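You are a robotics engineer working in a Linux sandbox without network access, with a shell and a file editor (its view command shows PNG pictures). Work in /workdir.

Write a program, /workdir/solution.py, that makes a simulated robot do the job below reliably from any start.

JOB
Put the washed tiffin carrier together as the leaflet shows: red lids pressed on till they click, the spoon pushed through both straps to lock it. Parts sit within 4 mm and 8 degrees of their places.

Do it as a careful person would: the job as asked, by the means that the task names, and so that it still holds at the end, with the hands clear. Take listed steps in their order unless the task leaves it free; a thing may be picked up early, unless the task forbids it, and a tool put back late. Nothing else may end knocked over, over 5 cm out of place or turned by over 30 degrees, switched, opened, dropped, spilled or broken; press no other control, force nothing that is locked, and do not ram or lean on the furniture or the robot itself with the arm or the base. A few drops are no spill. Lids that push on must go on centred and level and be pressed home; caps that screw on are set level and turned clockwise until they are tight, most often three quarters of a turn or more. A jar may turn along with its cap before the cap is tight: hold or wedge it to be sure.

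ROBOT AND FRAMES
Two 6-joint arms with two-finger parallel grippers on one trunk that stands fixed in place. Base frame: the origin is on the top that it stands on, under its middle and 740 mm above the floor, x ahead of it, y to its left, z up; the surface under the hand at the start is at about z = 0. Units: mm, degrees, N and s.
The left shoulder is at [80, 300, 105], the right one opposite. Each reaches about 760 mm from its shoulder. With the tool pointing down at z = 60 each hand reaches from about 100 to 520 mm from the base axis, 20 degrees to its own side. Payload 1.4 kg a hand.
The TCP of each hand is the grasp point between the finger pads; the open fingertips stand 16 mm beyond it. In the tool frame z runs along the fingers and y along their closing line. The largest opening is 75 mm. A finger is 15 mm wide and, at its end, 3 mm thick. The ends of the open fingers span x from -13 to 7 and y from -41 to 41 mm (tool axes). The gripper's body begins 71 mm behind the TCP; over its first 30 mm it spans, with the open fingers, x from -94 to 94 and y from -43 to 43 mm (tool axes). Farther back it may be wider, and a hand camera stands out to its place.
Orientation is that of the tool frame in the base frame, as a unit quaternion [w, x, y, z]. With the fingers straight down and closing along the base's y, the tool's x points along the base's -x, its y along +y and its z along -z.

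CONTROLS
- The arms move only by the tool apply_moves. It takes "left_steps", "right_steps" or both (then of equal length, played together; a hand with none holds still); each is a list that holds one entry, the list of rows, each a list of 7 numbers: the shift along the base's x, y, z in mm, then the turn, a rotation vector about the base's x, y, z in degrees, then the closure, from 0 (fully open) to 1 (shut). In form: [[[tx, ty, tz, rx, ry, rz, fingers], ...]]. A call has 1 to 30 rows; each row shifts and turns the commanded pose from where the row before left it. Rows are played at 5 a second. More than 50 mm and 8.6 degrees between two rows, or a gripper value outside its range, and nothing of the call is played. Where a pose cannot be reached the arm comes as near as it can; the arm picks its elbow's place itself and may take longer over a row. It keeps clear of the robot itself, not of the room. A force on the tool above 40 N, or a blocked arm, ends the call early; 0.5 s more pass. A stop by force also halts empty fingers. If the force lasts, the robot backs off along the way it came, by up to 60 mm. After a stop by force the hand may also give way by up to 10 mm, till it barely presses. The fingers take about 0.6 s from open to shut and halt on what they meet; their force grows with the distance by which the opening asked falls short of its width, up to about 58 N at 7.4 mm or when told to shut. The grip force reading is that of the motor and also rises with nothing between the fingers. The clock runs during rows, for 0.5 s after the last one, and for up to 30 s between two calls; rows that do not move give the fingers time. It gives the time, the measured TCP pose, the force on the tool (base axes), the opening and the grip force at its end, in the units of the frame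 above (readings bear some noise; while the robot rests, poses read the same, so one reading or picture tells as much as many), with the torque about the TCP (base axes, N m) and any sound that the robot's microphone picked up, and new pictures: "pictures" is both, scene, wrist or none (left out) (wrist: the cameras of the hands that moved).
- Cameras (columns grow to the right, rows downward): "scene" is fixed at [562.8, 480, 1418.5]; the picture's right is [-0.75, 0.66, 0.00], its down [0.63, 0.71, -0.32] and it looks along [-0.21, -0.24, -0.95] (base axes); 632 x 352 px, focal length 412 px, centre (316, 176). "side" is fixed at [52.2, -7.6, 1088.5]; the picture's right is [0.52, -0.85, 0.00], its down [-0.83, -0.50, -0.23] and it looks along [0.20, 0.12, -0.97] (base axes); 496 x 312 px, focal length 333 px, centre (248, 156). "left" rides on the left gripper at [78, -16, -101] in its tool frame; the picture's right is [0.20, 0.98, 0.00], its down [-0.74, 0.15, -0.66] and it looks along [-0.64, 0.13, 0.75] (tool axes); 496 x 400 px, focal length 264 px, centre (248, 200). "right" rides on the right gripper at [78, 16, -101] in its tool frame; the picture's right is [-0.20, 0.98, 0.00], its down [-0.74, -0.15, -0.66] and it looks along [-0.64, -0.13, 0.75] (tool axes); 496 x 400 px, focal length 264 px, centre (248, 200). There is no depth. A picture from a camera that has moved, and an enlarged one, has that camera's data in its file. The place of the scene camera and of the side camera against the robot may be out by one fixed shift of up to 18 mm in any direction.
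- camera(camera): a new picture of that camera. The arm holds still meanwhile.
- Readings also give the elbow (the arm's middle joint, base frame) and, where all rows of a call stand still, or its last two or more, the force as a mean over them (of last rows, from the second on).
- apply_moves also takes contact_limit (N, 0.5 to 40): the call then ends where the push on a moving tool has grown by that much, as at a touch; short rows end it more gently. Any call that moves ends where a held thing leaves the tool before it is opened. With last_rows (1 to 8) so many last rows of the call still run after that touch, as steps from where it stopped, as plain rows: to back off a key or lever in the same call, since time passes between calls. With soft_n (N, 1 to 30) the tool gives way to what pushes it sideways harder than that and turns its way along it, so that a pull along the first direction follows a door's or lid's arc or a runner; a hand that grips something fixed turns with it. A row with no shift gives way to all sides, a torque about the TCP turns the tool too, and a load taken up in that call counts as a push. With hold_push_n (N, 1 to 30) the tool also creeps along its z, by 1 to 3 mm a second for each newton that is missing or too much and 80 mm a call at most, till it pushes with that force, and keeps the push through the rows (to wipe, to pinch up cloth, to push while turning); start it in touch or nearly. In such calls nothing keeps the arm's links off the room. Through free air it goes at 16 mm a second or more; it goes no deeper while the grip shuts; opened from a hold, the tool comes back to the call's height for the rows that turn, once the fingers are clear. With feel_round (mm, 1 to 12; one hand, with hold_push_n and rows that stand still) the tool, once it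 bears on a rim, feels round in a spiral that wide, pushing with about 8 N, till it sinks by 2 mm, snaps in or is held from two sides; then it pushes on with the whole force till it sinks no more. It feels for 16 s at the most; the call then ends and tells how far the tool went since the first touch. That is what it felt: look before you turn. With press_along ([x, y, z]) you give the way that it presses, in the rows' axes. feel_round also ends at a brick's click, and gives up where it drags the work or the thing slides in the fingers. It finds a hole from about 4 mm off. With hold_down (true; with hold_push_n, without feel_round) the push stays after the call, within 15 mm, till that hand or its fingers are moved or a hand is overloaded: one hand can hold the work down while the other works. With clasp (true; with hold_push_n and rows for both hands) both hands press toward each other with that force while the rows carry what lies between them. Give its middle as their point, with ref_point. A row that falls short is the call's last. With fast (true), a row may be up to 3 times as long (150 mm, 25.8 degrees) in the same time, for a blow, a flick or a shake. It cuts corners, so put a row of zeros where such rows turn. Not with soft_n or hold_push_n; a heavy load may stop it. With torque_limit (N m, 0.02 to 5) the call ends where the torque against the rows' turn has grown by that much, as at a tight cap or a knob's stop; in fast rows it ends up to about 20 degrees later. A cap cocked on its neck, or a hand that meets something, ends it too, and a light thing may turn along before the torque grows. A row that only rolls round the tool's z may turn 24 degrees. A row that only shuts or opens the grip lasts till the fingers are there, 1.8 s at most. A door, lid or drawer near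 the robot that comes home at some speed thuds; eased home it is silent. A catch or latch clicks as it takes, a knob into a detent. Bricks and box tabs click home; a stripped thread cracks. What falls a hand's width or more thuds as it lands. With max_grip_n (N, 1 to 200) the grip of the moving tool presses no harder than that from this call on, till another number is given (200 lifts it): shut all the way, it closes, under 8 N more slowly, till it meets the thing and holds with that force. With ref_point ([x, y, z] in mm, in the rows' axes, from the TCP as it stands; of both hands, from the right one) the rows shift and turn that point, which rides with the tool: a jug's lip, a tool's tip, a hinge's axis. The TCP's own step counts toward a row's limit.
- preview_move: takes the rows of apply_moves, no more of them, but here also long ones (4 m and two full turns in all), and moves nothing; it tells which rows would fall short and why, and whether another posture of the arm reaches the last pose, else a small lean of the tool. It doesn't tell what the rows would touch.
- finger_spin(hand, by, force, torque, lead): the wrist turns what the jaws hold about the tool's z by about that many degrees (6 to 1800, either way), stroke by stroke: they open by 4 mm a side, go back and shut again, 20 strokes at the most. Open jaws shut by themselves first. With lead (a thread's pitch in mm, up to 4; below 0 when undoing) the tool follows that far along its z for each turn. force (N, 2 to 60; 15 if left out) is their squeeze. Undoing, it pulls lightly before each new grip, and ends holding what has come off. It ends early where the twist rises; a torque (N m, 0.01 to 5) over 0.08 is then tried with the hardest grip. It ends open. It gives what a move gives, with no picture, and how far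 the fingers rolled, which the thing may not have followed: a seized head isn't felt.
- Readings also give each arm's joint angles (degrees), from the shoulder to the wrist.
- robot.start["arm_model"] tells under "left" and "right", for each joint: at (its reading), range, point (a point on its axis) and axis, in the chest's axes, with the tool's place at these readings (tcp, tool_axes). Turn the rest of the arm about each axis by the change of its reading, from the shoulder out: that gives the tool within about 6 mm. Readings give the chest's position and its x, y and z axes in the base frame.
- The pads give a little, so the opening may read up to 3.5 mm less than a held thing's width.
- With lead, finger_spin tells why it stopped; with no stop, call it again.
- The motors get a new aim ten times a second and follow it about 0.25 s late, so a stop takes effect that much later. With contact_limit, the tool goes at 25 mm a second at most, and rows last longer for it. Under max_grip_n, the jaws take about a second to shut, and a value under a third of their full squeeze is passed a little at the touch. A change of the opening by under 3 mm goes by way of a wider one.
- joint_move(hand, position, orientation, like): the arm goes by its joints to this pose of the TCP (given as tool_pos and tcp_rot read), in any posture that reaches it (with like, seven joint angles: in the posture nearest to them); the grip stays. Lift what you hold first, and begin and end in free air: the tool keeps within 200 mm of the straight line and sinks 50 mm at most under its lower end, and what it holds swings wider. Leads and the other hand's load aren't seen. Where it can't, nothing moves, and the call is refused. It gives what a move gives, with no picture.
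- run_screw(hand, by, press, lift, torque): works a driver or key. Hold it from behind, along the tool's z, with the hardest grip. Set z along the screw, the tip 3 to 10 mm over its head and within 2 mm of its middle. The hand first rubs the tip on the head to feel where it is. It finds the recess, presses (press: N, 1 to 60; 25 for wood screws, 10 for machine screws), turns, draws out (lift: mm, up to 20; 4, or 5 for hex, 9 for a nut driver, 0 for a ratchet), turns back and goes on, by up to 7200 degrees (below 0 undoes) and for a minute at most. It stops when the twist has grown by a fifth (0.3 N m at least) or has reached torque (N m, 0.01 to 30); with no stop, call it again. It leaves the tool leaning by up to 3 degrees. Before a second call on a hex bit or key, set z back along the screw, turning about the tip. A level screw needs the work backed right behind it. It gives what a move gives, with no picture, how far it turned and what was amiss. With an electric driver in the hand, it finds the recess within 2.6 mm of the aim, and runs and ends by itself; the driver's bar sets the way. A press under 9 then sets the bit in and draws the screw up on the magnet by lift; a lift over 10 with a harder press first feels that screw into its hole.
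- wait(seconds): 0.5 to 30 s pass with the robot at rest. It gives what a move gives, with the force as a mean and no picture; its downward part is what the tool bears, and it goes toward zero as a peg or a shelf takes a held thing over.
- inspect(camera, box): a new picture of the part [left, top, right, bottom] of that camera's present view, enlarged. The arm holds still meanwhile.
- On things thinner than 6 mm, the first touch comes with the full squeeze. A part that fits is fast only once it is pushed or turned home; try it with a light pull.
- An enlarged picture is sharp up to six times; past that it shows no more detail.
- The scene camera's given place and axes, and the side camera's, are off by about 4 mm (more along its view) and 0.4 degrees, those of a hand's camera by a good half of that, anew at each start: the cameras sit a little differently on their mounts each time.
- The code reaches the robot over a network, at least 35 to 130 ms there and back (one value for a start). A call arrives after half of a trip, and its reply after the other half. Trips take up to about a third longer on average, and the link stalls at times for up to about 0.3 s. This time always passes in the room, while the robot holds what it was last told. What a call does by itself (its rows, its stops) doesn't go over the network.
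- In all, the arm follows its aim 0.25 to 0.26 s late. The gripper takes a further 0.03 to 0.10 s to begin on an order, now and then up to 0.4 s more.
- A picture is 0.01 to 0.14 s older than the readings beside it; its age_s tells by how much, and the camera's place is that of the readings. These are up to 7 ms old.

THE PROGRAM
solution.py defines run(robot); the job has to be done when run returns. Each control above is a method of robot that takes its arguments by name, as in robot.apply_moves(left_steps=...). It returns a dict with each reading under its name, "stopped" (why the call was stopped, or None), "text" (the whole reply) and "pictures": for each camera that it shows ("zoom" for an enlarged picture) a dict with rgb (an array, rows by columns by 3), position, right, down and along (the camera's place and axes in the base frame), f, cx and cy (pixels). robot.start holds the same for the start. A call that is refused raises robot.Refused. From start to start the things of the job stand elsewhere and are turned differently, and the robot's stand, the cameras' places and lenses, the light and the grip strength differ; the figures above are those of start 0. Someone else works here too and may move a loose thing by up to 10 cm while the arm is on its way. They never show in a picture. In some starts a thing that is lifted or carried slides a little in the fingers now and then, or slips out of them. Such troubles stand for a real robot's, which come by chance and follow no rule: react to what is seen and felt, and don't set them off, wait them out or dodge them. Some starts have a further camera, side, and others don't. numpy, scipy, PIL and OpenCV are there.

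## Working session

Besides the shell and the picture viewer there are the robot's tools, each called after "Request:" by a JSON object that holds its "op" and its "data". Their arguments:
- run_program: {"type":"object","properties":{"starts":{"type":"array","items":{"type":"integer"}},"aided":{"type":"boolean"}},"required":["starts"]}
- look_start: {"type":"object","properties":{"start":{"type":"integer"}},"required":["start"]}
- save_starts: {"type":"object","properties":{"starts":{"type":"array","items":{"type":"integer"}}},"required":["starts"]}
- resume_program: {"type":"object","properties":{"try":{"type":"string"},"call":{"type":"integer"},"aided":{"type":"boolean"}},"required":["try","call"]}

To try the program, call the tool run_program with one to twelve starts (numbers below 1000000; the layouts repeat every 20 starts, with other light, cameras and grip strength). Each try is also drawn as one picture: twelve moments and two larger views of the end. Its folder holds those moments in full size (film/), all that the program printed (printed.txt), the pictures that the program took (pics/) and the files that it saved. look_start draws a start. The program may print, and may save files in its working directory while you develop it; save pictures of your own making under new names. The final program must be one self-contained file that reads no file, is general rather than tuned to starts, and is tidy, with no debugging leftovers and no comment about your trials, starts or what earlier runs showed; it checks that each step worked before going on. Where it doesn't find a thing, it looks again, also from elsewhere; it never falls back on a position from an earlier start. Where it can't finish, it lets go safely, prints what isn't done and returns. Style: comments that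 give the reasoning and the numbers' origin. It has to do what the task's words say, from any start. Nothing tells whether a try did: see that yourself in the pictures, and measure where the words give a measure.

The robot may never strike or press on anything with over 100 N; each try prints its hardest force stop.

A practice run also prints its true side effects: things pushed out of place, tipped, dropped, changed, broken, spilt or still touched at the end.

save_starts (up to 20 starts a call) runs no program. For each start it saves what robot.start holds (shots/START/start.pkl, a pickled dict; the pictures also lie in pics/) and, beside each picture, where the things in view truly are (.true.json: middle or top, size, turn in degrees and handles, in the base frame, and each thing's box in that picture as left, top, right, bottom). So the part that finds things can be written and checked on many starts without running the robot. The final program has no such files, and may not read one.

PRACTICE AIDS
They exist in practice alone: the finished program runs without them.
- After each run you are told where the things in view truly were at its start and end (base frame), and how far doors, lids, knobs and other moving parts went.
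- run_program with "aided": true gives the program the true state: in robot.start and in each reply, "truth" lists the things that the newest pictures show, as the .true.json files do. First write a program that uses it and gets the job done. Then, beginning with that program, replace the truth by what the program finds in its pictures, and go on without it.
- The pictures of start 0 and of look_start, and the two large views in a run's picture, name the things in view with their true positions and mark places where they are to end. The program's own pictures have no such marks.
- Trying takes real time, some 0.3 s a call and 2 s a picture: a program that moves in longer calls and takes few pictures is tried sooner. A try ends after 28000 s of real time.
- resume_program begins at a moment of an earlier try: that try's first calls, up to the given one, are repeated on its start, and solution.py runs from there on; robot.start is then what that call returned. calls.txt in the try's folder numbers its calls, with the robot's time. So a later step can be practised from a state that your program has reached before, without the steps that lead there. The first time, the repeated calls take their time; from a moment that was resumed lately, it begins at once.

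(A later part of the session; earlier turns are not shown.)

```bash
cd /workdir && cat src/g_finding.py src/i_job.py src/z_debug.py
```

```text
# A find must show some likeness to its kind; more if any small ring or straight edge resembles it.
LIKE = {POT: 0.72, SPOON: 0.78, HANDLE: 0.62}
# Large things are looked for first: a tin's well looks much like a pot, and so does a red lid.
GROUPS = ((YELLOW_TRAY,), (CREAM_TRAY,), (FRAME, TWO_WELL_TIN, GROOVED_TIN, FLAT_LID, KNOB_LID),
          (POT_LID, LONG_DIVIDER, SHORT_DIVIDER, HANDLE), (POT, SPOON))
# Outward turns of an arm, times its bearings (upright, stretched up, folded), in which it may wait for a survey.
STANDBY = np.array([(-out, *bearing) for out in (0, 45, 90, -30)
                    for bearing in (REST[1:], (-10, 50, -30, 90, 90), (-10, 50, -30, 90, -90), FOLDED[1:])])
FIXTURES = {LONG_DIVIDER: HOLDER, SHORT_DIVIDER: HOLDER, SPOON: RESTS}


def far_or_near(in_camera):
    """The doubt of a thing's pose along the line of sight, from a camera whose height is off by about 12 mm."""
    sight = np.append(unit(inverse(in_camera)[:3, 3]), [0, 0, 0])
    return 12 ** 2 * np.outer(sight, sight)


class Finding(Cell):
    """The cell with its ways to find things of which it doesn't know where they are."""

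    def __init__(self, robot):
        super().__init__(robot)
        # The fixed cameras may be out by a shift of up to 18 mm, and by 4 mm and 0.4 degrees more.
        self.posts = {name: self.belief.add(Node(None, lens.frame), 11, 11, 12, 0.4, 0.4, 0.4)
                      for name, lens in self.lenses.items() if name not in SIDE}
        self.missing, self.mirages = [], []

    def floor_at(self, spots):
        """The level of the table or tray at these spots, and how far they are from a tray's rim."""
        inside = np.max([(tray.shape.bounds[1, :2] - np.abs(carry(inverse(tray.pose), spots)[..., :2])).min(axis=-1)
                         for tray in self.trays], axis=0)
        return TRAY_FLOOR * (inside > 0), np.abs(inside - 2) - 2

    def overlook(self, camera, pictures, area):
        """The plan view from a camera, and a node for the axes of that view."""
        for picture in pictures:
            picture.frame = camera.pose
        view = plan_view(pictures, area)
        return view, Node(camera, inverse(camera.pose) @ view.frame)

    def scan(self, name, spots):
        """A fixed camera's plan view of these spots, from pictures enlarged to nearly a pixel a millimetre."""
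        lens, camera = self.snap(name), self.posts[name]
        seen, size = carry(inverse(camera.pose), spots), np.array([lens.width, lens.height])
        pixels, pictures = lens.pixels(seen), [lens]
        pixels = pixels[lens.inside(pixels, 0)]
        if len(pixels):
            tile = size * np.clip(lens.f / np.median(seen[:, 2]) / 0.9, 1 / 6, 1)
            low, high = bounds_of(pixels, 8)
            counts = np.ceil((high - low) / tile / 0.95).astype(int)
            for step in np.ndindex(*counts):
                share = np.where(counts > 1, step / np.maximum(counts - 1, 1), 0.5)
                corner = np.clip(low + (high - low - tile) * share, 0, size - tile)
                if ((pixels > corner) & (pixels < corner + tile)).all(axis=1).mean() > 0.006:
                    pictures.append(self.snap(name, [*corner, *(corner + tile)]))
        return self.overlook(camera, pictures, bounds_of(spots[:, :2], 20))

    def judge(self, view, camera, kind, place):
        """Fit a thing of this kind near a place, if most of it would show."""
        part, back = Part(kind, None, place), inverse(view.frame)
        if self.in_view(view, camera, part) < 0.55:
            return None
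        if kind.circle and kind.period:
            part.local = max((place @ upright(0, 0, 0, yaw) for yaw in range(0, kind.period, 6)),
                             key=lambda turned: Outline(view, kind.shape, back @ turned).lie(view, 2.5))
        doubt = variances(2.5, 2.5, 3 if kind is SPOON else 1, 0.4, 0.4, 3 if kind.period else 0.1) + far_or_near(back @ part.pose)
        return fit_pose(view, kind.shape, back @ part.pose, doubt, self.blockers(camera, part), 600)

    def detect(self, view, camera, kinds):
        """The best finds of these kinds (each as often as it is listed), as kinds and fits.

        Two things can't stand in one place, so the better of two such finds rules the other out.
        """
        standing = [(part.kind, part.pose) for part in (self.parts if self.room else self.trays) if part.parent is None and part.kind.radius]
        finds = []
        for kind in dict.fromkeys(kinds):
            own, fits = view.only(kind.colour), []
            for place in likely_places(own, kind, TRAY_FLOOR / 2 + (kind is SPOON) * SPOON_REST):
                if self.room:
                    place[2, 3] += self.floor_at(place[:3, 3])[0] - TRAY_FLOOR / 2
                walled = self.room and (self.room.solid.distance(carry(place, [30 * UP]))[0] < 10
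                                        or (inverse(self.room.pose) @ place)[0, 3] < TABLE_EDGE + 20)
                refuted = any(other is kind and norm(place[:2, 3] - at.place[:2]) < 20 for other, at in self.mirages)
                if len(fits) < kinds.count(kind) + (11 if kind.circle else 6) and not (
                        walled or refuted or any(overlap(kind, place, *other) for other in standing)):
                    fits += filter(None, [self.judge(own, camera, kind, place)])
            finds += [(kind, fit) for fit in fits if fit.likeness > LIKE.get(kind, 0.56)]
        wanted, result = list(kinds), []
        for kind, fit in sorted(finds, key=lambda find: -find[1].likeness):
            if kind in wanted and not any(overlap(kind, view.frame @ fit.in_camera, *other) for other in standing):
                wanted.remove(kind)
                standing.append((kind, view.frame @ fit.in_camera))
                result.append((kind, fit))
        return result

    def enter_find(self, part, camera, fit):
        """Believe a part to stand on the table where a fit has it."""
        place = camera.pose @ fit.in_camera
        floor = self.floor_at(place[:3, 3])[0] if self.room else 0.0
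        on_rests = part.kind is SPOON
        self.belief.reset(part, None, upright(*place[:2, 3], floor + on_rests * SPOON_REST, yaw_of(place)),
                          100, 100, 5 if on_rests else 0.2, 0.1, 0.1, 30 if part.kind.period else 0.1)
        # Such a small picture tells the direction well, but the distance hardly at all.
        noise = variances(1, 1, 1, 2, 2, 1) + 4 * far_or_near(fit.in_camera)
        self.belief.assume(part, camera, fit.in_camera, np.linalg.solve(np.eye(6) + fit.information @ noise, fit.information))

    def take_in(self, view, camera):
        """Look for the missing parts in a plan view; the trays first, since they tell where the room is."""
        for group in GROUPS:
            kinds = [part.kind for part in self.missing if part.kind in group]
            for kind, fit in self.detect(view, camera, kinds) if self.room or group in GROUPS[:2] else ():
                part = next(part for part in self.missing if part.kind is kind)
                self.enter_find(part, camera, fit)
                self.missing.remove(part)
                self.hazards = [] if kind is FRAME else self.hazards
                self.parts += [other for other in self.everything if other.rides_on(part) and self.room]
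                self.trays += [part] * (not self.room)
                view.frame = camera.pose
                say("found", kind.name, part.place.round(), round(yaw_of(part.pose)), round(fit.likeness, 2))
            if len(self.trays) == 2 and not self.room:
                yellow, cream = self.trays
                yaw = np.mean([wrapped(yaw_of(tray.pose), 90) for tray in self.trays])
                corner = upright(*(yellow.place + cream.place) / 2, yaw) @ pose(-BETWEEN_TRAYS)
                self.room = Part(ROOM, yellow, inverse(yellow.pose) @ corner)

    def stand_by(self, camera, spots, weights):
        """Take the arms to where they hide least of these spots from a camera. Returns which spots show."""
        shown = np.ones(len(spots), bool)
        for arm in self.arms:
            # A held part stays low. Turning outward has to wait till the walls are known.
            postures = STANDBY[3::4] if arm.held else STANDBY if self.room else STANDBY[:4]
            postures = postures[self.reach_on_the_way(arm).clearance(postures) > ROOMY]
            present, hidden = arm.joints, []
            for joints in (*postures, present):
                arm.links.set_joints(joints)
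                hidden.append(Shape(*arm.solids()).hides(spots, camera.place))
            costs = np.array(hidden) @ weights + norm((np.vstack([postures, present]) - present) * MM_PER_DEGREE) / 500
            best = int(np.argmin(costs))
            if best < len(postures):
                self.travel(arm, postures[best])
            shown &= ~hidden[best]
        return shown

    def sweep(self, spot):
        """Look round a spot with the hand camera that gets the best view from above."""
        for arm in sorted(self.arms, key=lambda arm: (bool(arm.held), -arm.side * spot[1])):
            self.rest(self.other(arm))
            views = self.viewpoints(arm, spot, (260, 330, 400), (50, 65, 80))
            if len(views):
                heights = (tool_pose(arm.side, views) @ arm.camera.local)[:, 2, 3]
                self.travel(arm, views[np.argmax(np.minimum(heights, 300) - norm((views - arm.joints) * MM_PER_DEGREE) / 10)])
                self.pause()
                return self.take_in(*self.overlook(arm.camera, [self.snap(arm.name)] * 2, bounds_of(spot[None, :2], 200)))

    def search(self, near=None, hands=True):
        """Search for the missing parts on the whole table, or round a place.

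        Each fixed camera looks twice, the second time at what the arms hid. Then the hands' cameras look.
        """
        spots = np.array([(x, y, 20.0) for x in np.arange(*TABLE[:, 0], 20) for y in np.arange(*TABLE[:, 1], 20)])
        if near is not None:
            spots = spots[norm((spots - near)[:, :2]) < 200]
        likely = np.exp(-(norm((spots - ((330, 0, 0) if near is None else near))[:, :2]) / (520 if near is None else 130)) ** 4)
        for name, camera in self.posts.items():
            weights = likely
            for _ in range(3 if near is None else 2):
                if self.missing and weights.max() > 0.3:
                    weights = np.where(self.stand_by(camera, spots, weights), 0.1 * weights, weights)
                    self.take_in(*self.scan(name, spots))
        if hands and self.room:
            likely = likely * (self.room.solid.distance(spots) > 15)
            while self.missing and likely.max() > 0.5:
                spot = spots[np.argmax(likely)]
                likely = likely * (norm(spots - spot) > (150 if near is None else 95))
                self.sweep(spot)

    def survey(self, kinds):
        """Find the room and all the things in it."""
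        self.missing = [self.belief.add(Part(kind, None, np.eye(4)), *np.zeros(6)) for kind in kinds]
        self.everything = self.missing + [self.belief.add(Part(FIXTURES[part.kind], part, np.eye(4)), *np.zeros(6))
                                          for part in self.missing if part.kind in FIXTURES]
        for arm in self.arms:
            self.rest(arm)
        self.search(hands=False)
        if not self.room:
            raise Trouble("the trays aren't seen")

    def leave_fixtures(self, part):
        for other in self.everything:
            if other.parent is part and other.kind in FIXTURES.values():
                self.belief.hand_over(other, None)

    def refind(self, part):
        """Search for a part that isn't where it was believed to be; what stands on it has gone with it."""
        for arm in self.arms:
            self.rest(arm)
        self.leave_fixtures(part)
        self.belief.hand_over(part, None)
        if not part.confirmed:
            self.mirages.append((part.kind, Node(self.room, inverse(self.room.pose) @ part.pose)))
        if part.kind is FRAME:  # it is tall, and may be anywhere within 10 cm
            self.hazards = [Placed(Hull(corners((-150, 150), (-150, 150), (0, STRAP_TOP))), upright(*part.place))]
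        self.parts = [other for other in self.parts if not other.rides_on(part)]
        self.missing.append(part)
        self.search(part.place)

    def known(self, kind):
        """The parts of a kind that stand on the table, after a search if none is known."""
        for attempt in range(3):
            parts = [part for part in self.parts if part.kind is kind and part.parent is None]
            if parts:
                return parts
            if attempt:
                self.mirages = []  # a close look may have been wrong to rule a place out
            if attempt < 2:
                self.search()
        raise Missing(f"the {kind.name} isn't found")

# ======================================================================================
# The job
# ======================================================================================

THINGS = (YELLOW_TRAY, CREAM_TRAY, FRAME, TWO_WELL_TIN, TWO_WELL_TIN, GROOVED_TIN, *[POT] * 4, *[POT_LID] * 4,
          LONG_DIVIDER, SHORT_DIVIDER, FLAT_LID, KNOB_LID, HANDLE, SPOON)
HANDLE_LEVEL = 163.0  # the top of the knob, on which the handle's plate lies


def follow_leaflet(frame, put):
    """Go through the leaflet's steps. `put` fills a seat, and returns the part that is then in it."""
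    def tier(kind, below):
        step = 4.0 if below is frame else below.kind.height - TIN_FOOT
        level = below.place[2] - frame.place[2] + step
        # A tin's prongs have to take the straps between them, and then its foot has to nest.
        gates = (6,) if kind is KNOB_LID else (STRAP_TOP - level - (kind.height - 14), 6)
        return put(Seat(kind, below, (0, 0, step), gates, 1.6, STRAP_TOP + 10 - level, frame))

    def fill(tin):
        pots = [put(Seat(POT, tin, (0, side * WELL, TIN_FLOOR), (3,), 2.2, 65)) for side in BOTH]
        for pot in pots:
            put(Seat(POT_LID, pot, (0, 0, POT_HEIGHT - POT_LID_SKIRT), (8,), 1.2, clicks=True))
        return tin

    deep = tier(GROOVED_TIN, fill(tier(TWO_WELL_TIN, frame)))
    floor = (0, 0, TIN_FLOOR)
    put(Grooves(LONG_DIVIDER, deep, floor, (GROOVE_TOP - TIN_FLOOR,), 0.7, 72, early=9))
    put(Grooves(SHORT_DIVIDER, deep, floor, (DIVIDER_HEIGHT, DIVIDER_HEIGHT / 2), 0.7, 72, yaw=90, early=6))
    put(Seat(FLAT_LID, deep, (0, 0, TIN_FLOOR + DIVIDER_HEIGHT), (25, 3), 1.9, 55))
    tier(KNOB_LID, fill(tier(TWO_WELL_TIN, deep)))
    put(Seat(HANDLE, frame, (0, 0, HANDLE_LEVEL), (STRAP_TOP - HANDLE_LEVEL, 3), 1.6, 35))
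    gates = [strap - SPOON_TIP - Windows.HOME for strap in (STRAP_OUT, -STRAP_IN)]
    put(Windows(SPOON, frame, (0, 0, (WINDOW_LOW + WINDOW_HIGH) / 2), gates, 1.5, gates[0] + 22))


class Job(Handling):
    def clear_hands(self):
        """Open the empty hands that are down among the things, and raise them."""
        for arm in self.arms:
            if arm.tool.place[2] < 260:
                if not arm.held and arm.opening < arm.width + 1:
                    self.set_opening(arm, arm.width + LET_GO)
                self.withdraw(arm, 40)

    def persist(self, step, *arguments):
        """Do a step; if something goes amiss, find out how things stand now and do it again."""
        trouble = None
        for attempt in range(8):
            try:
                if trouble:
                    self.clear_hands()
                    if isinstance(trouble, Lost):
                        self.refind(trouble.part)
                    elif attempt % 2 == 0:
                        self.put_down()
                return step(*arguments)
            except Trouble as error:
                trouble = error
                say("TROUBLE", error)
        raise trouble

    def put_down(self):
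        """Stand a held part on the table, so that it can be taken anew."""
        for arm in self.arms:
            if arm.held:
                part = arm.held
                seats = (self.table_seat(part.kind, place) for place in self.stands(part))
                seat = next((seat for seat in seats if self.rate_seat(arm, seat, inverse(part.local)[None]).max() > 0), None)
                if seat is None:
                    raise Trouble(f"there is no place to put the {part.kind.name} down")
                self.place(arm, seat)

    def put(self, seat):
        def step():
            if seat.base.footing in self.missing:
                self.known(FRAME)
            arm = next((arm for arm in self.arms if arm.held), None)
            askew = seat.part in self.parts and seat.part.parent is seat.base
            self.place(arm or self.fetch(seat, [seat.part] if askew else self.known(seat.kind)), seat)
            return seat.part

        return self.persist(step)

    def learn_arm(self, arm):
        frame = self.known(FRAME)[0]
        self.rest(self.other(arm))
        self.calibrate(arm, frame)
        return frame

    def rehearse(self, place, tolls):
        """What the hardest step would lack if the frame stood at this place. `tolls` holds one for each kind and arm."""
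        def put(seat):
            if seat.kind in tolls:
                eases = [(self.rate_seat(arm, seat, seat.kind.grips) - seat.kind.costs).max() for arm in self.arms]
                lacks.append(AMPLE * (seat.kind is not LONG_DIVIDER) - max(eases - tolls[seat.kind]))  # it passes close by a strap anywhere
            self.parts.append(Part(seat.kind, seat.base, inverse(seat.base.pose) @ seat.pose @ seat.on_way(seat.way, 0)))
            return self.parts[-1]

        real, self.parts, lacks = self.parts, [Part(FRAME, None, place)], [0.0]
        follow_leaflet(self.parts[0], put)
        self.parts = real
        say("rehearse", place[:3, 3], round(yaw_of(place)), np.array(lacks))
        return max(lacks)

    def site_frame(self):
        """Leave the frame where it stands, unless a later step would be hard or out of reach there."""
        self.put_down()
        frame, tolls = self.known(FRAME)[0], {}
        # Small parts are easily passed from hand to hand; for a large one there may be no room on the table.
        for kind in (TWO_WELL_TIN, GROOVED_TIN, KNOB_LID, LONG_DIVIDER, SHORT_DIVIDER, HANDLE, SPOON):
            takes = self.rate_picks(self.known(kind)[0]).max(axis=(1, 2)) > 0
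            tolls[kind] = np.where(takes, 0, 6 if kind.circle else 0.5)
        lack = self.rehearse(frame.pose, tolls)
        if lack > AMPLE / 2:
            self.move_aside(frame, lambda place: self.rehearse(place, tolls), lack - 1.5)
        return frame

    def prepare(self):
        self.survey(THINGS)
        for arm in self.arms:
            self.persist(self.learn_arm, arm)
        return self.persist(self.site_frame)

    def assemble(self, frame):
        follow_leaflet(frame, self.put)
        for arm in self.arms:
            self.rest(arm)

    def give_up(self):
        """Leave the hands empty and clear, as far as that can be done."""
        for step in (self.clear_hands, self.put_down, *[functools.partial(self.rest, arm) for arm in self.arms]):
            with contextlib.suppress(Trouble):
                step()

# ---------------- development only ----------------
import resource, pickle, time, sys, traceback
np.set_printoptions(suppress=True, linewidth=200, precision=2)
LOG = open('log.txt', 'w'); STATE = dict(n=0, t=0.0, pic=0)
def say(*a): print(f"[{STATE['n']} {STATE['t']:.0f}s]", *a, file=LOG, flush=True)
class Spy:
    def __init__(s, r): s.r = r; s.start = r.start; s.Refused = r.Refused; s.truth = r.start.get('truth')
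    def __getattr__(s, name):
        def call(**k):
            STATE['n'] += 1; reply = getattr(s.r, name)(**k); STATE['t'] = reply.get('time_s', STATE['t'])
            if reply.get('truth'): s.truth = reply['truth']
            odd = {a: b for a, b in reply.items() if b is not None and not (a.startswith(('left_', 'right_', 'chest')) or a in ('text', 'time_s', 'pictures', 'truth') or 'joints allow' in a or 'times; it' in a or a in ('taken', 'head pan, tilt', 'stops so far'))}
            if odd: say('  reply', str(odd)[:300])
            return reply
        return call
_snap = Cell.snap
def snap(self, name, box=None):
    p = _snap(self, name, box); p.n = STATE['n']; p.name = name; STATE['pic'] += 1; p.pic = STATE['pic']; return p
Cell.snap = snap
_see = Cell.see
def see(self, picture, camera, part, *a, **k):
    guess = self.belief.relative(part, camera)[0]; doubt = self.belief.doubt(part, camera); blockers = self.blockers(camera, part); before = part.local
    t = time.process_time(); global fit_pose; fits = []; plain = fit_pose
    def spy(*a, **k): f = plain(*a, **k); fits.append(f); return f
    fit_pose = spy
    try: fit = _see(self, picture, camera, part, *a, **k)
    finally: fit_pose = plain
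    f = fit or max((f for f in fits if f), key=lambda f: f.score, default=None); n = getattr(picture, 'n', 0)
    say(f"  see {n} {part.kind.name}:", 'OK' if fit else 'NO', *[f and f"{f.support:.2f}/{f.surprise:.0f}/{f.count}" for f in fits], f and step_between(guess, f.in_camera).round(1), 'sd', np.sqrt(np.diag(doubt))[:3].round(1))
    STATE.setdefault('sees', []).append(dict(n=n, pic=getattr(picture, 'pic', 0), cam=getattr(picture, 'name', None), joints={a.name: a.joints for a in self.arms}, part=self.parts.index(part) if part in self.parts else -1, pose=part.pose, info=f and f.information, kind=part.kind.name, guess=guess, doubt=doubt, found=f and f.in_camera, ok=bool(fit), f=picture.f, centre=picture.centre, blockers=[(describe(s), T) for s, T in blockers], guessed=Outline(picture, part.shape, guess, blockers).pixels.astype(np.float32), pixels=f and Outline(picture, part.shape, f.in_camera, blockers).pixels.astype(np.float32), matched=f and f.matched))
    with open('sees.pkl', 'ab') as out: pickle.dump(STATE['sees'].pop(), out)
    return fit
Cell.see = see
def shapes_by_name():
    d = {k: v.shape for k, v in globals().items() if isinstance(v, Kind)}
    d.update({f'F{s}': FINGERS[s] for s in BOTH}); d.update({f'P{s}': PALMS[s] for s in BOTH}); d['RAIL'] = RAIL; return d
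def describe(s):
    if isinstance(s, Placed): return next((k for k, v in shapes_by_name().items() if v is s.inner), None), s.frame
    return ('rod', s.a, s.b, s.radius) if isinstance(s, Rod) else (None, None)
_glide = Cell.glide
def glide(self, arm, tool, point=(0, 0, 0), *a, **k):
    r = _glide(self, arm, tool, point, *a, **k); s, t = arm.miss(tool, point)
    say(f"    glide {arm.name[0]} z={carry(tool, point)[2]:.1f} miss", s.round(1), round(norm(t), 1), 'F', arm.force.round(0), r or ''); return r
Cell.glide = glide
def show_truth(cell, part):
    for x in cell.robot.truth or ():
        if norm(np.array(x['centre'][:2]) - part.place[:2]) < 12 and abs(x['foot_top_z'][0] - part.place[2]) < 8: say('   truth', x['name'], x['centre'], x['yaw'], x['tilt'], x['foot_top_z'], 'belief', part.place, round(yaw_of(part.pose), 1))
def traced(cls, name):
    plain = getattr(cls, name)
    def call(self, arm, *a, **k):
        save_state(self)
        say(name.upper(), arm.name, getattr(getattr(a[0], 'kind', None), 'name', '') if a else ''); part = arm.held
        r = plain(self, arm, *a, **k)
        if name == 'place': show_truth(self, part)
        if name == 'pick': say('   width', arm.width)
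        return r
    setattr(cls, name, call)
for _n in ('pick', 'place'): traced(Handling, _n)
def save_state(cell):
    with open(f'state_{STATE["n"]:04d}.pkl', 'wb') as out: pickle.dump(dump(cell), out)
def dump(cell):
    nodes = cell.belief.nodes; ix = lambda n: None if n is None else nodes.index(n)
    return dict(cov=cell.belief.covariance, nodes=[(type(n).__name__, getattr(getattr(n, 'kind', None), 'name', None), ix(n.parent), n.local, getattr(n, 'errors', None), getattr(n, 'home', None)) for n in nodes],
                parts=[ix(p) for p in cell.parts], trays=[ix(p) for p in cell.trays], missing=[ix(p) for p in cell.missing], room=cell.room.local,
                arms=[(a.aim, a.sag, a.opening, ix(a.held)) for a in cell.arms], joints=[a.joints for a in cell.arms], widths=[a.width for a in cell.arms],
                confirmed=[ix(p) for p in cell.parts if p.confirmed], lenses={k: (v.f, v.centre, v.frame, v.rgb.shape) for k, v in cell.lenses.items()})
def restore(cell, d):
    kinds = {v.name: v for v in globals().values() if isinstance(v, Kind)}; nodes = cell.belief.nodes
    while len(nodes) > sum(n[1] is None for n in d['nodes']): nodes.pop(); cell.posts.pop('side'); cell.lenses.pop('side')
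    while len(nodes) < len(d['nodes']) and d['nodes'][len(nodes)][1] is None: cell.posts['side'] = cell.belief.add(Node(None, np.eye(4)), *np.zeros(6))
    n = nodes[-1].slot.stop; cell.belief.covariance = cell.belief.covariance[:n, :n]
    cell.everything = [cell.belief.add(Part(kinds[k], None, np.eye(4)), *np.zeros(6)) for _, k, *_ in d['nodes'][len(nodes):]]
    for n, (_, _, parent, local, errors, home) in zip(nodes, d['nodes']):
        if errors is not None: n.errors, n.home = errors, home; n.set_joints(n.joints)
        else: n.parent, n.local = None if parent is None else nodes[parent], local
    cell.belief.covariance = d['cov']; cell.parts, cell.trays, cell.missing = ([nodes[k] for k in d[key]] for key in ('parts', 'trays', 'missing')); cell.room = Part(ROOM, cell.trays[0], d['room'])
    for a, (aim, sag, opening, held) in zip(cell.arms, d['arms']): a.aim, a.sag, a.opening, a.held = aim, sag, opening, None if held is None else nodes[held]
    for a, q, w in zip(cell.arms, d.get('joints', ()), d.get('widths', ())): a.links.set_joints(q); a.width = w
    for k in d.get('confirmed', d['parts']): nodes[k].confirmed = True
    for k, (f, c, T, shape) in d.get('lenses', {}).items(): cell.lenses[k] = Picture(dict(rgb=np.zeros(shape, np.uint8), f=f, cx=c[0] + .5, cy=c[1] + .5, position=T[:3, 3], right=T[:3, 0], down=T[:3, 1], along=T[:3, 2]))
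_put = Job.put
def put(self, seat):
    for part in self.parts if STATE.get('resumed') else ():
        if part.kind is seat.kind and part.parent is seat.base and norm(part.place - seat.pose[:3, 3]) < 18: seat.part = part; return part
    save_state(self); say('PUT', seat.kind.name, 'cpu', round(time.process_time()), 'MB', resource.getrusage(0).ru_maxrss // 1024); return _put(self, seat)
Job.put = put
def resumed(robot, run, call):
    class Start:
        start = pickle.load(open(f'/workdir/shots/{int(run.split("start")[1]) % 20}/start.pkl', 'rb'))
    cell = Job(Start); restore(cell, pickle.load(open(f'/workdir/runs/{run}/state_{call:04d}.pkl', 'rb')))
    cell.robot = Spy(robot); STATE.update(n=call, resumed=True)
    return cell, next(p for p in cell.parts if p.kind is FRAME)
```

```bash
cd /workdir && cat src/c_vision.py src/d_kinds.py src/d_tracking.py
```

```text
# ======================================================================================
# Pictures, and fitting a part's edges to them
# ======================================================================================


class Picture:
    """One picture with its lens data; `frame` is the camera's pose as the robot reads it."""

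    BINS = 12  # edge directions told apart in the coarse search

    def __init__(self, data):
        self.rgb = np.ascontiguousarray(data["rgb"])
        self.height, self.width = self.rgb.shape[:2]
        self.f = float(data["f"])
        self.centre = np.array([data["cx"], data["cy"]]) - 0.5  # pixel middles are at n + 0.5
        axes = np.stack([data["right"], data["down"], data["along"]], axis=1)
        self.frame = pose(data["position"], Rotation.from_matrix(axes).as_matrix())

    def pixels(self, points):
        """Where points, given in the camera's axes, show."""
        return self.centre + self.f * points[..., :2] / np.maximum(points[..., 2:], 1.0)

    def inside(self, pixels, border=3):
        return ((pixels >= border) & (pixels < np.array([self.width, self.height]) - border)).all(-1)

    @staticmethod
    def sample(image, pixels):
        flat = pixels.reshape(-1, pixels.shape[-2], 2).astype(np.float32)
        values = cv2.remap(image, flat, None, cv2.INTER_LINEAR, borderMode=cv2.BORDER_REPLICATE)
        return values.reshape(pixels.shape[:-1] + image.shape[2:])

    def slopes(self):
        """Colour slopes along columns and rows, in units of the picture's own grain."""
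        # The root evens out the contrast of edges in dark and in bright places.
        smooth = cv2.GaussianBlur(np.sqrt(self.rgb.astype(np.float32) + 8), (0, 0), 0.8)
        dx = cv2.Scharr(smooth, -1, 1, 0) / 32
        dy = cv2.Scharr(smooth, -1, 0, 1) / 32
        grain = np.percentile(norm(dx[::3, ::3]) + norm(dy[::3, ::3]), 35) / 2
        scale = np.float32(1 / np.clip(grain, 0.035, 0.08))
        return dx * scale, dy * scale

    def gaps(self):
        """For each edge direction, a map of the distance to the nearest such edge, in quarter pixels."""
        dx, dy = self.slopes
        xx, yy, xy = (np.einsum("ijk,ijk->ij", a, b) for a, b in ((dx, dx), (dy, dy), (dx, dy)))
        angle = 0.5 * np.arctan2(2 * xy, xx - yy)
        strength = 20 * np.sqrt(np.hypot(xx - yy, 2 * xy))
        edges = cv2.Canny((strength * np.cos(angle)).astype(np.int16), (strength * np.sin(angle)).astype(np.int16),
                          45, 90, L2gradient=True) > 0
        maps = []
        for k in range(self.BINS):
            free = np.ones(edges.shape, np.uint8)
            free[edges] = np.abs(wrapped(np.degrees(angle[edges]) - 180 * k / self.BINS, 180)) > 16
            maps.append(cv2.convertScaleAbs(np.minimum(cv2.distanceTransform(free, cv2.DIST_L2, 3), 64), alpha=4))
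        return np.stack(maps)

    def only(self, colour):
        """The same picture, but blind to edges that don't border on this colour (None: any)."""
        if colour is None:
            return self
        hue, spread, saturation = colour
        hsv = cv2.cvtColor(cv2.blur(self.rgb, (2, 2)), cv2.COLOR_RGB2HSV_FULL).astype(np.float32)
        right = (np.abs(wrapped(hsv[..., 0] * 360 / 256 - hue)) < spread) & (hsv[..., 1] > 255 * saturation) & (hsv[..., 2] > 25)
        near = cv2.dilate(cv2.erode(right.astype(np.uint8), np.ones((2, 2))), np.ones((9, 9)))
        result = copy.copy(self)
        result.slopes = [slope * near[..., None] for slope in self.slopes]
        vars(result).pop("gaps", None)
        return result


def nearness(reach):
    """For each value of a map of gaps: 1 on an edge, fading over `reach` pixels."""
    return 1 / (1 + (np.arange(256, dtype=np.float32) / 4 / reach) ** 2)


def direction_bins(normals):
    return np.round(np.arctan2(normals[:, 1], normals[:, 0]) * Picture.BINS / np.pi).astype(int) % Picture.BINS


def balanced(values, labels):
    """A mean over edge points in which a small feature (a knob, a prong) counts nearly as much as a long edge."""
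    _, feature, counts = np.unique(labels, return_inverse=True, return_counts=True)
    return float(np.average(values, weights=np.minimum(counts, 20)[feature] / counts[feature]))


class Outline:
    """The edge points of a shape that a camera can see, as they fall in a picture."""

    def __init__(self, picture, shape, in_camera, blockers=()):
        eye = inverse(in_camera)[:3, 3]
        points, tangents, labels = shape.edges_seen_from(eye)
        seen = carry(in_camera, points)
        keep = picture.inside(picture.pixels(seen)) & (seen[:, 2] > 20)
        for solid, solid_in_camera in blockers:
            back = inverse(solid_in_camera)
            keep[keep] = ~solid.hides(carry(back, seen[keep]), back[:3, 3])
        points, seen, self.labels = points[keep], seen[keep], labels[keep]
        self.count = len(points)
        self.pixels = picture.pixels(seen)
        # How a point's pixel moves when the point moves along the shape's own axes.
        lens = np.zeros((self.count, 2, 3))
        lens[:, 0, 0] = lens[:, 1, 1] = 1
        lens[:, :, 2] = -seen[:, :2] / seen[:, 2:]
        lens = (lens * (picture.f / seen[:, 2])[:, None, None]) @ in_camera[:3, :3]
        along = unit(np.einsum("nij,nj->ni", lens, tangents[keep]))
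        self.normals = np.stack([-along[:, 1], along[:, 0]], axis=1)
        swing = np.radians(np.cross(np.eye(3)[None], points[:, None]))
        self.motion = np.concatenate([lens, lens @ np.swapaxes(swing, 1, 2)], axis=2)
        self.across = np.einsum("ni,nij->nj", self.normals, self.motion)
        self.points = points

    def lie(self, picture, reach):
        """How well the outline lies near clear edges, from 0 to 1."""
        return balanced(self.edges_nearby(picture, reach)[1].max(axis=1), self.labels) if self.count else 0.0

    def edges_nearby(self, picture, reach):
        """Across each point: the offsets (pixels) of the picture's edges and how clear they are."""
        offsets = np.arange(-reach, reach + 0.25, 0.5)
        spots = self.pixels[:, None] + offsets[None, :, None] * self.normals[:, None]
        nx, ny = self.normals[:, None, :1], self.normals[:, None, 1:]
        along = np.stack([-self.normals[:, 1], self.normals[:, 0]], axis=1)[:, None]
        dx, dy = (sum(picture.sample(slope, spots + k * along) for k in (-1.5, 0, 1.5)) / 3
                  for slope in picture.slopes)
        across, sideways = norm(dx * nx + dy * ny), norm(dy * nx - dx * ny)
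        before, here, after = across[:, :-2], across[:, 1:-1], across[:, 2:]
        peak = (here > before) & (here >= after) & (here > 2 * sideways[:, 1:-1]) & (here > 1.6)
        vertex = 0.25 * (before - after) / np.minimum(before - 2 * here + after, -1e-6)
        return offsets[1:-1] + np.clip(vertex, -0.5, 0.5), peak * here ** 2 / (here ** 2 + 16)


class Fit:
    """A shape's pose in a camera's axes, how sure it is, and how much of the outline backs it."""

    def __init__(self, in_camera, information, matched, labels):
        self.in_camera, self.information = in_camera, information
        self.matched, self.labels = matched, labels
        self.count = len(matched)
        self.support, self.likeness = float(matched.mean()), balanced(matched, labels)


def search_pose(picture, shape, guess, covariance, blockers, size):
    """The few poses within the uncertainty of a guess whose outlines lie best on the edges.

    A swarm of poses is drawn from the uncertainty and scored on blurred edge maps; the best
    breed the next, narrower swarm, which is scored on sharper maps.
    """
    outline = Outline(picture, shape, guess, blockers)
    if outline.count < 12:
        return []
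    chosen = np.linspace(0, outline.count - 1, min(outline.count, 140)).astype(int)
    points, bins = outline.points[chosen].astype(np.float32), direction_bins(outline.normals[chosen])
    values, vectors = np.linalg.eigh(covariance)
    root = vectors * np.sqrt(np.maximum(values, 1e-12))
    effect = outline.across[chosen] @ root  # pixels across the edges for each sigma
    gains, ways = np.linalg.eigh(effect.T @ effect / len(chosen))
    gains = np.sqrt(np.maximum(gains, 1e-9))
    rng = np.random.default_rng(0)

    def scores(swarm, reach):
        steps = swarm @ root.T
        frames = np.zeros((len(swarm), 4, 4), np.float32)
        frames[:, :3, :3], frames[:, :3, 3], frames[:, 3, 3] = rotation(steps[:, 3:]), steps[:, :3], 1
        pixels = np.rint(picture.pixels(carry(guess @ frames, points))).astype(int)
        gaps = picture.gaps[bins, np.clip(pixels[..., 1], 0, picture.height - 1), np.clip(pixels[..., 0], 0, picture.width - 1)]
        return nearness(reach)[gaps].mean(axis=1) - 0.004 * (swarm ** 2).sum(axis=1)

    def best_apart(swarm, score, spacing, count):
        spots, picked = swarm @ ways * gains, []
        score = score.copy()
        while len(picked) < count and np.isfinite(score).any():
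            picked.append(int(np.argmax(score)))
            score[norm(spots - spots[picked[-1]]) < spacing] = -np.inf
        return swarm[picked]

    reaches = [r for r in (10, 5, 2.5) if r < gains.max() / 1.5] + [1.2]
    swarm = rng.normal(size=(size, 6)) * 1.3
    swarm[0] = 0
    for reach in reaches:
        for share in (1.0, 0.5):
            parents = best_apart(swarm, scores(swarm, reach), share * reach, size // 180)
            spread = np.minimum(0.6 * share * reach / gains, 0.7)
            swarm = np.repeat(parents, 50, axis=0)
            swarm += (rng.normal(size=swarm.shape) * spread) @ ways.T * (np.arange(len(swarm)) % 50 > 0)[:, None]
    return [nudged(guess, root @ best) for best in best_apart(swarm, scores(swarm, 1.2), 1.5, 1 + size // 1000)]


def refine_pose(picture, shape, start, guess, covariance, blockers=()):
    """Least squares on the distances between outline and edges; far or faint edges count less.

    Blur makes dark things look smaller and bright ones larger. So a seventh unknown lets the
    outline swell by a fraction of a pixel, lest that be taken for a change of distance.
    """
    prior = np.pad(np.linalg.inv(covariance), (0, 1))
    prior[6, 6] = 1 / 0.35 ** 2
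    current, fit = start, None
    for sigma in (2.0, 1.2, 0.8):
        outline = Outline(picture, shape, current, blockers)
        if outline.count < 12:
            return None
        spokes = outline.pixels - outline.pixels.mean(axis=0)
        across = np.column_stack([outline.across, (outline.normals * spokes).sum(axis=1) / norm(spokes).mean()])
        offsets, clarity = outline.edges_nearby(picture, 3 * sigma + 1)
        away, step = np.append(step_between(guess, current), 0), np.zeros(7)
        for _ in range(4):
            misfit = offsets - (across @ step)[:, None]
            likely = clarity * np.exp(-0.5 * (misfit / sigma) ** 2)
            likely /= likely.sum(axis=1, keepdims=True) + 0.12
            # Neighbouring points share their errors: some 30 of them are independent, each to 0.5 pixel.
            weight = min(1.0, 30 / outline.count) / 0.5 ** 2
            information = weight * (across.T * likely.sum(axis=1)) @ across
            pull = weight * across.T @ (likely * offsets).sum(axis=1)
            step = np.linalg.solve(information + prior, pull - prior @ away)
        current = nudged(current, step[:6])
        misfit = offsets - (across @ step)[:, None]
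        matched = np.minimum((clarity * np.exp(-0.5 * (misfit / 1.0) ** 2)).max(axis=1) / 0.6, 1)
        swell = information[:6, 6]
        information = information[:6, :6] - np.outer(swell, swell) / (information[6, 6] + prior[6, 6])
        fit = Fit(current, information, matched, outline.labels)
    fit.surprise = float(step_between(guess, current) @ prior[:6, :6] @ step_between(guess, current))
    fit.score = fit.support - 0.004 * fit.surprise
    return fit


def fit_pose(picture, shape, guess, covariance, blockers=(), size=3000):
    """The best fit of a shape near a guess of its pose in the camera's axes, or None."""
    starts = search_pose(picture, shape, guess, covariance, blockers, size)
    fits = [refine_pose(picture, shape, start, guess, covariance, blockers) for start in starts]
    return max((fit for fit in fits if fit), key=lambda fit: fit.score, default=None)

# ======================================================================================
# The kinds of parts, and the ways to take hold of them
# ======================================================================================

FINGER_END = np.array([(7, 0, 16), (-5, 0, 16)], float)  # the two corners of a fingertip


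def pinch(x, y, low, heading, tilt):
    """The tool's pose that has the pads at x, y and the fingers' lowest corner at the level `low`."""
    turn = hand_turn(heading, tilt)
    pad = carry(turn, (0, 0, 9))
    return shifted(turn, (x - pad[0], y - pad[1], low - carry(turn, FINGER_END)[:, 2].min()))


class Kind:
    """A kind of thing.

    It looks the same after a turn by `period` (0 if it is round), and its edges at the height
    `level` make up its outline from above. `grips` are tool poses in its axes, each with a cost
    (mm of clearance worth giving for it); between the pads it is `width` wide, or `thinnest`.
    """

    def __init__(self, name, shape, period, level=0.0, width=0.0, grips=(), colour=None, thinnest=None):
        self.name, self.shape, self.period, self.level = name, shape, period, level
        self.width, self.thinnest, self.colour = width, thinnest or width, colour
        self.flat = np.ptp(shape.bounds[:, 1]) < 4
        self.turns = np.array([upright(0, 0, 0, yaw) for yaw in range(0, 360, period or 12)])
        self.grips = np.array([grip for grip, _ in grips])
        self.costs = np.array([cost for _, cost in grips])
        self.balls = balls_round(shape, 5.0) if grips else None
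        self.height = shape.bounds[1, 2]
        self.radius = norm(shape.points[:, :2]).max(initial=0)
        points, tangents, labels = shape.edges_seen_from(np.array([1.0, 1.0, 1e5]))
        top, radii = (np.abs(points[:, 2] - level) < 1.3) & (np.abs(tangents[:, 2]) < 0.1), norm(points[:, :2])
        self.circle = top.any() and np.ptp(radii[top]) < 3.5
        if self.circle:
            top &= radii > radii[top].max() - 0.5  # an inner edge may be lost in glare
        self.plan, self.plan_tangents, self.plan_labels = points[top] * (1, 1, 0), tangents[top], labels[top]

    def fills(self, opening):
        """Whether shut fingers that stop at this opening hold the thing; the pads give by up to 3.5 mm."""
        return max(self.thinnest - 4.5, 0.8) < opening < self.width + 4

    def covers(self, points):
        """Which of these points lie above or below the thing."""
        low, high = self.shape.bounds[:, :2]
        return norm(points[:, :2]) < high[1] if self.circle else ((points[:, :2] > low) & (points[:, :2] < high)).all(axis=1)


def round_grips(*lows):
    return [(pinch(0, 0, low, 0, tilt), abs(tilt - 15) / 25 + extra)
            for low, extra in lows for tilt in (-20, -10, 0, 10, 20, 30, 38, 46)]


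def rim_grips(height):
    """Across the wall. A tilted fin lies less far along the curved wall than an upright one."""
    middle = (TIN_RADIUS + TIN_INSIDE) / 2
    return [(pinch(middle * np.cos(np.radians(angle)), middle * np.sin(np.radians(angle)), height - 17, angle + way, tilt),
             abs(tilt - 28) / 10)
            for angle in range(30, 151, 12) for way in (-90, 90) for tilt in (10, 20, 28, 36, 44)]


def strap_grips():
    return [(pinch((STRAP_IN + STRAP_OUT) / 2, 0, 150, heading, tilt), abs(tilt - 30) / 20)
            for heading in (-90, 90) for tilt in (0, 10, 20, 30, 40, 50)]


def divider_grips():
    return [(pinch(x, 0, DIVIDER_HEIGHT - 10, 0, tilt), abs(x) / 20 + abs(tilt - 15) / 25)
            for x in (-30, -26, -22, -18, -10, 0, 12) for tilt in (0, 7, 10, 13, 16, 20, 26, 34, 42)]


def bar_grips():
    return [(pinch(x, 0, 37, 0, tilt), abs(x) / 10 + abs(tilt - 25) / 25)
            for x in (-24, -12, 0, 12) for tilt in (0, 10, 20, 28, 36, 44, 52)]


def spoon_grips():
    """Across the bowl, which stays outside the straps; from behind it, the camera looks along the shaft.

    Grips across the shaft serve to move it, the shallow ones where it lies flat on the table.
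    """
    bowl = [(pinch(SPOON_BOWL + 2, 0, -6.5, heading, tilt), abs(tilt - 25) / 25 + extra)
            for heading, extra in ((180, 0), (0, 4)) for tilt in (-10, 0, 10, 18, 26, 34, 42)]
    return bowl + [(pinch(x, 0, low, heading, tilt), abs(x - 5) / 60 + abs(tilt) / 40 + extra) for x in (-45, -20, 5)
                   for heading in (0, 180) for low, tilt, extra in ((-5.5, 0, 0), (-5.5, 15, 0), (-6.5, 30, 0), (-2, 0, 1.5))]


# Hue, its spread (degrees) and least saturation.
RED, ORANGE, YELLOW, GREEN = (358, 14, 0.35), (23, 12, 0.35), (45, 12, 0.45), (125, 35, 0.25)

FRAME = Kind("frame", frame_shape(), 180, 7.7, STRAP_OUT - STRAP_IN, strap_grips())
TWO_WELL_TIN = Kind("two-well tin", well_tin_shape(), 180, WELL_TIN, 2.6, rim_grips(WELL_TIN))
GROOVED_TIN = Kind("deep tin", deep_tin_shape(), 180, DEEP_TIN, 2.6, rim_grips(DEEP_TIN))
POT = Kind("pot", pot_shape(), 0, POT_HEIGHT, 45, round_grips((POT_HEIGHT - 14, 0), (POT_HEIGHT - 9, 1.5)))
POT_LID = Kind("red lid", pot_lid_shape(), 0, POT_LID_HEIGHT, 52, round_grips((2.5, 0)), RED)
LONG_DIVIDER = Kind("long divider", divider_shape(104, True), 180, DIVIDER_HEIGHT, 3, divider_grips(), GREEN)
SHORT_DIVIDER = Kind("short divider", divider_shape(92, False), 180, DIVIDER_HEIGHT, 3, divider_grips(), ORANGE)
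FLAT_LID = Kind("flat lid", lid_shape(55.5, 0, 2, 7.8, 4.5, 12.8, 14), 0, 2, 15.6, round_grips((4.5, 0)))
KNOB_LID = Kind("knobbed lid", lid_shape(60.5, TIN_FOOT, 8, 15.6, 9.4, 19.6, 21), 0, 8, 31.2, round_grips((10.5, 0)))
HANDLE = Kind("handle", handle_shape(), 180, 4, 16, bar_grips())
SPOON = Kind("spoon", spoon_shape(), 360, 0, 27, spoon_grips(), thinnest=9)
HOLDER, RESTS = Kind("holder", holder_shape(), 180), Kind("spoon rests", rests_shape(), 360)
CREAM_TRAY = Kind("cream tray", tray_shape(165, 190), 180, TRAY_RIM)
YELLOW_TRAY = Kind("yellow tray", tray_shape(165, 170), 180, TRAY_RIM, colour=YELLOW)
ROOM = Kind("room", room_shape(), 360)

# ======================================================================================
# Where things are: a tree of poses, with one Kalman filter for all their errors
#
# The arms' readings are off by several degrees, and the cameras sit loosely on their mounts.
# These errors stay put, so each picture of a part also teaches the filter about the arm.
# ======================================================================================


def variances(*sigmas):
    return np.diag(np.square(np.array(sigmas, float)))


def passed_down(local):
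    """How a small step of a pose shows in the axes of another that is fixed to it at `local`."""
    turn, result = local[:3, :3].T, np.zeros((6, 6))
    result[:3, :3] = result[3:, 3:] = turn
    result[:3, 3:] = turn @ np.radians(np.cross(np.eye(3), local[:3, 3])).T
    return result


class Node:
    """A pose relative to a parent (None: the base frame). Its error is a step in its own axes."""

    def __init__(self, parent, local):
        self.parent, self.local, self.slot = parent, local, None

    @property
    def pose(self):
        return self.local if self.parent is None else self.parent.pose @ self.local

    @property
    def place(self):
        return self.pose[:3, 3]

    def own_sway(self):
        return np.eye(6)

    def correct(self, step):
        self.local = nudged(self.local, step)

    def rides_on(self, other):
        return self is other or (self.parent is not None and self.parent.rides_on(other))


class Links(Node):
    """The tool's pose from the joints. The errors: six joint offsets, and the arm's shift and tilt on its foot."""

    def __init__(self, side, joints):
        self.parent, self.slot, self.side = None, None, side
        self.home, self.errors = joints, np.zeros(11)
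        self.set_joints(joints)

    def set_joints(self, joints):
        self.joints = joints
        trials = self.errors + np.vstack([np.zeros(11), 0.01 * np.eye(11)])
        mounts = np.tile(np.eye(4), (len(trials), 1, 1))
        mounts[:, :3, :3] = rotation(np.pad(trials[:, 9:], ((0, 0), (0, 1))))
        # The readings are truest where the hand starts, so the shift counts from there.
        homes = mounts @ tool_pose(self.side, self.home + trials[:, :6])
        mounts = shifted(mounts, trials[:, 6:9] + tool_pose(self.side, self.home)[:3, 3] - homes[:, :3, 3])
        tools = mounts @ tool_pose(self.side, joints + trials[:, :6])
        self.offsets, self.mount, self.local = self.errors[:6], mounts[0], tools[0]
        steps = inverse(tools[0]) @ tools[1:]
        self._sway = np.hstack([steps[:, :3, 3], rotation_vector(steps)]).T / 0.01

    def own_sway(self):
        return self._sway

    def correct(self, step):
        self.errors = self.errors + step
        self.set_joints(self.joints)


class Part(Node):
    def __init__(self, kind, parent, local):
        super().__init__(parent, local)
        self.kind, self.shape = kind, kind.shape
        self.confirmed = False  # whether a hand's camera has seen it from close by

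    @property
    def solid(self):
        return Placed(self.shape, self.pose)

    @property
    def lineage(self):
        """The part, and one after the other the parts that it stands on."""
        return [self] + (self.parent.lineage if isinstance(self.parent, Part) else [])

    @property
    def footing(self):
        return self.lineage[-1]


class Belief:
    """The joint uncertainty of all nodes."""

    def __init__(self):
        self.nodes, self.covariance = [], np.zeros((0, 0))

    def add(self, node, *sigmas):
        size = len(self.covariance)
        node.slot = slice(size, size + len(sigmas))
        self.covariance = np.pad(self.covariance, (0, len(sigmas)))
        self.nodes.append(node)
        self.loosen(node, variances(*sigmas))
        return node

    def loosen(self, node, covariance):
        self.covariance[node.slot, node.slot] += covariance

    def sway(self, node):
        """The step of a node's pose in the base frame for each error of the state."""
        if node is None:
            return np.zeros((6, len(self.covariance)))
        result = passed_down(node.local) @ self.sway(node.parent)
        if node.slot:
            result[:, node.slot] += node.own_sway()
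        return result

    def relative(self, node, base):
        """A node's pose in the axes of another, and the sway of that."""
        local = node.pose if base is None else inverse(base.pose) @ node.pose
        return local, self.sway(node) - passed_down(local) @ self.sway(base)

    def doubt(self, node, base):
        sway = self.relative(node, base)[1]
        return sway @ self.covariance @ sway.T

    def learn(self, node, base, found, information, doubt):
        """Take in a fit of a node's relative pose that was made with `doubt` as its prior."""
        local, sway = self.relative(node, base)
        cross = self.covariance @ sway.T
        change = cross @ np.linalg.solve(doubt, step_between(local, found))
        self.covariance -= cross @ np.linalg.solve(np.eye(6) + information @ doubt, information) @ cross.T
        self.covariance = (self.covariance + self.covariance.T) / 2
        for other in self.nodes:
            other.correct(change[other.slot])

    def assume(self, node, base, local, information):
        """Take in that a node stands at this relative pose."""
        doubt = self.doubt(node, base) + 1e-6 * np.eye(6)
        present = self.relative(node, base)[0]
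        step = doubt @ np.linalg.solve(np.eye(6) + information @ doubt, information @ step_between(present, local))
        self.learn(node, base, nudged(present, step), information, doubt)

    def transform(self, node, rows):
        """Replace a node's errors by this blend of all errors."""
        self.covariance[node.slot] = rows @ self.covariance
        self.covariance[:, node.slot] = self.covariance @ rows.T

    def hand_over(self, node, parent):
        """From now on the node moves with this parent."""
        node.local, sway = self.relative(node, parent)
        node.parent = parent
        self.transform(node, sway)

    def reset(self, node, parent, local, *sigmas):
        """Forget where a node was."""
        node.parent, node.local = parent, local
        self.transform(node, np.zeros((6, len(self.covariance))))
        self.loosen(node, variances(*sigmas))

    def fade(self, node, kept, sigmas):
        """Let a small error partly give way to a fresh one of this size."""
        rows = np.zeros((6, len(self.covariance)))
        rows[:, node.slot] = kept * np.eye(6)
        self.transform(node, rows)
        node.local = nudged(np.eye(4), kept * step_between(np.eye(4), node.local))
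        self.loosen(node, (1 - kept ** 2) * variances(*sigmas))
```

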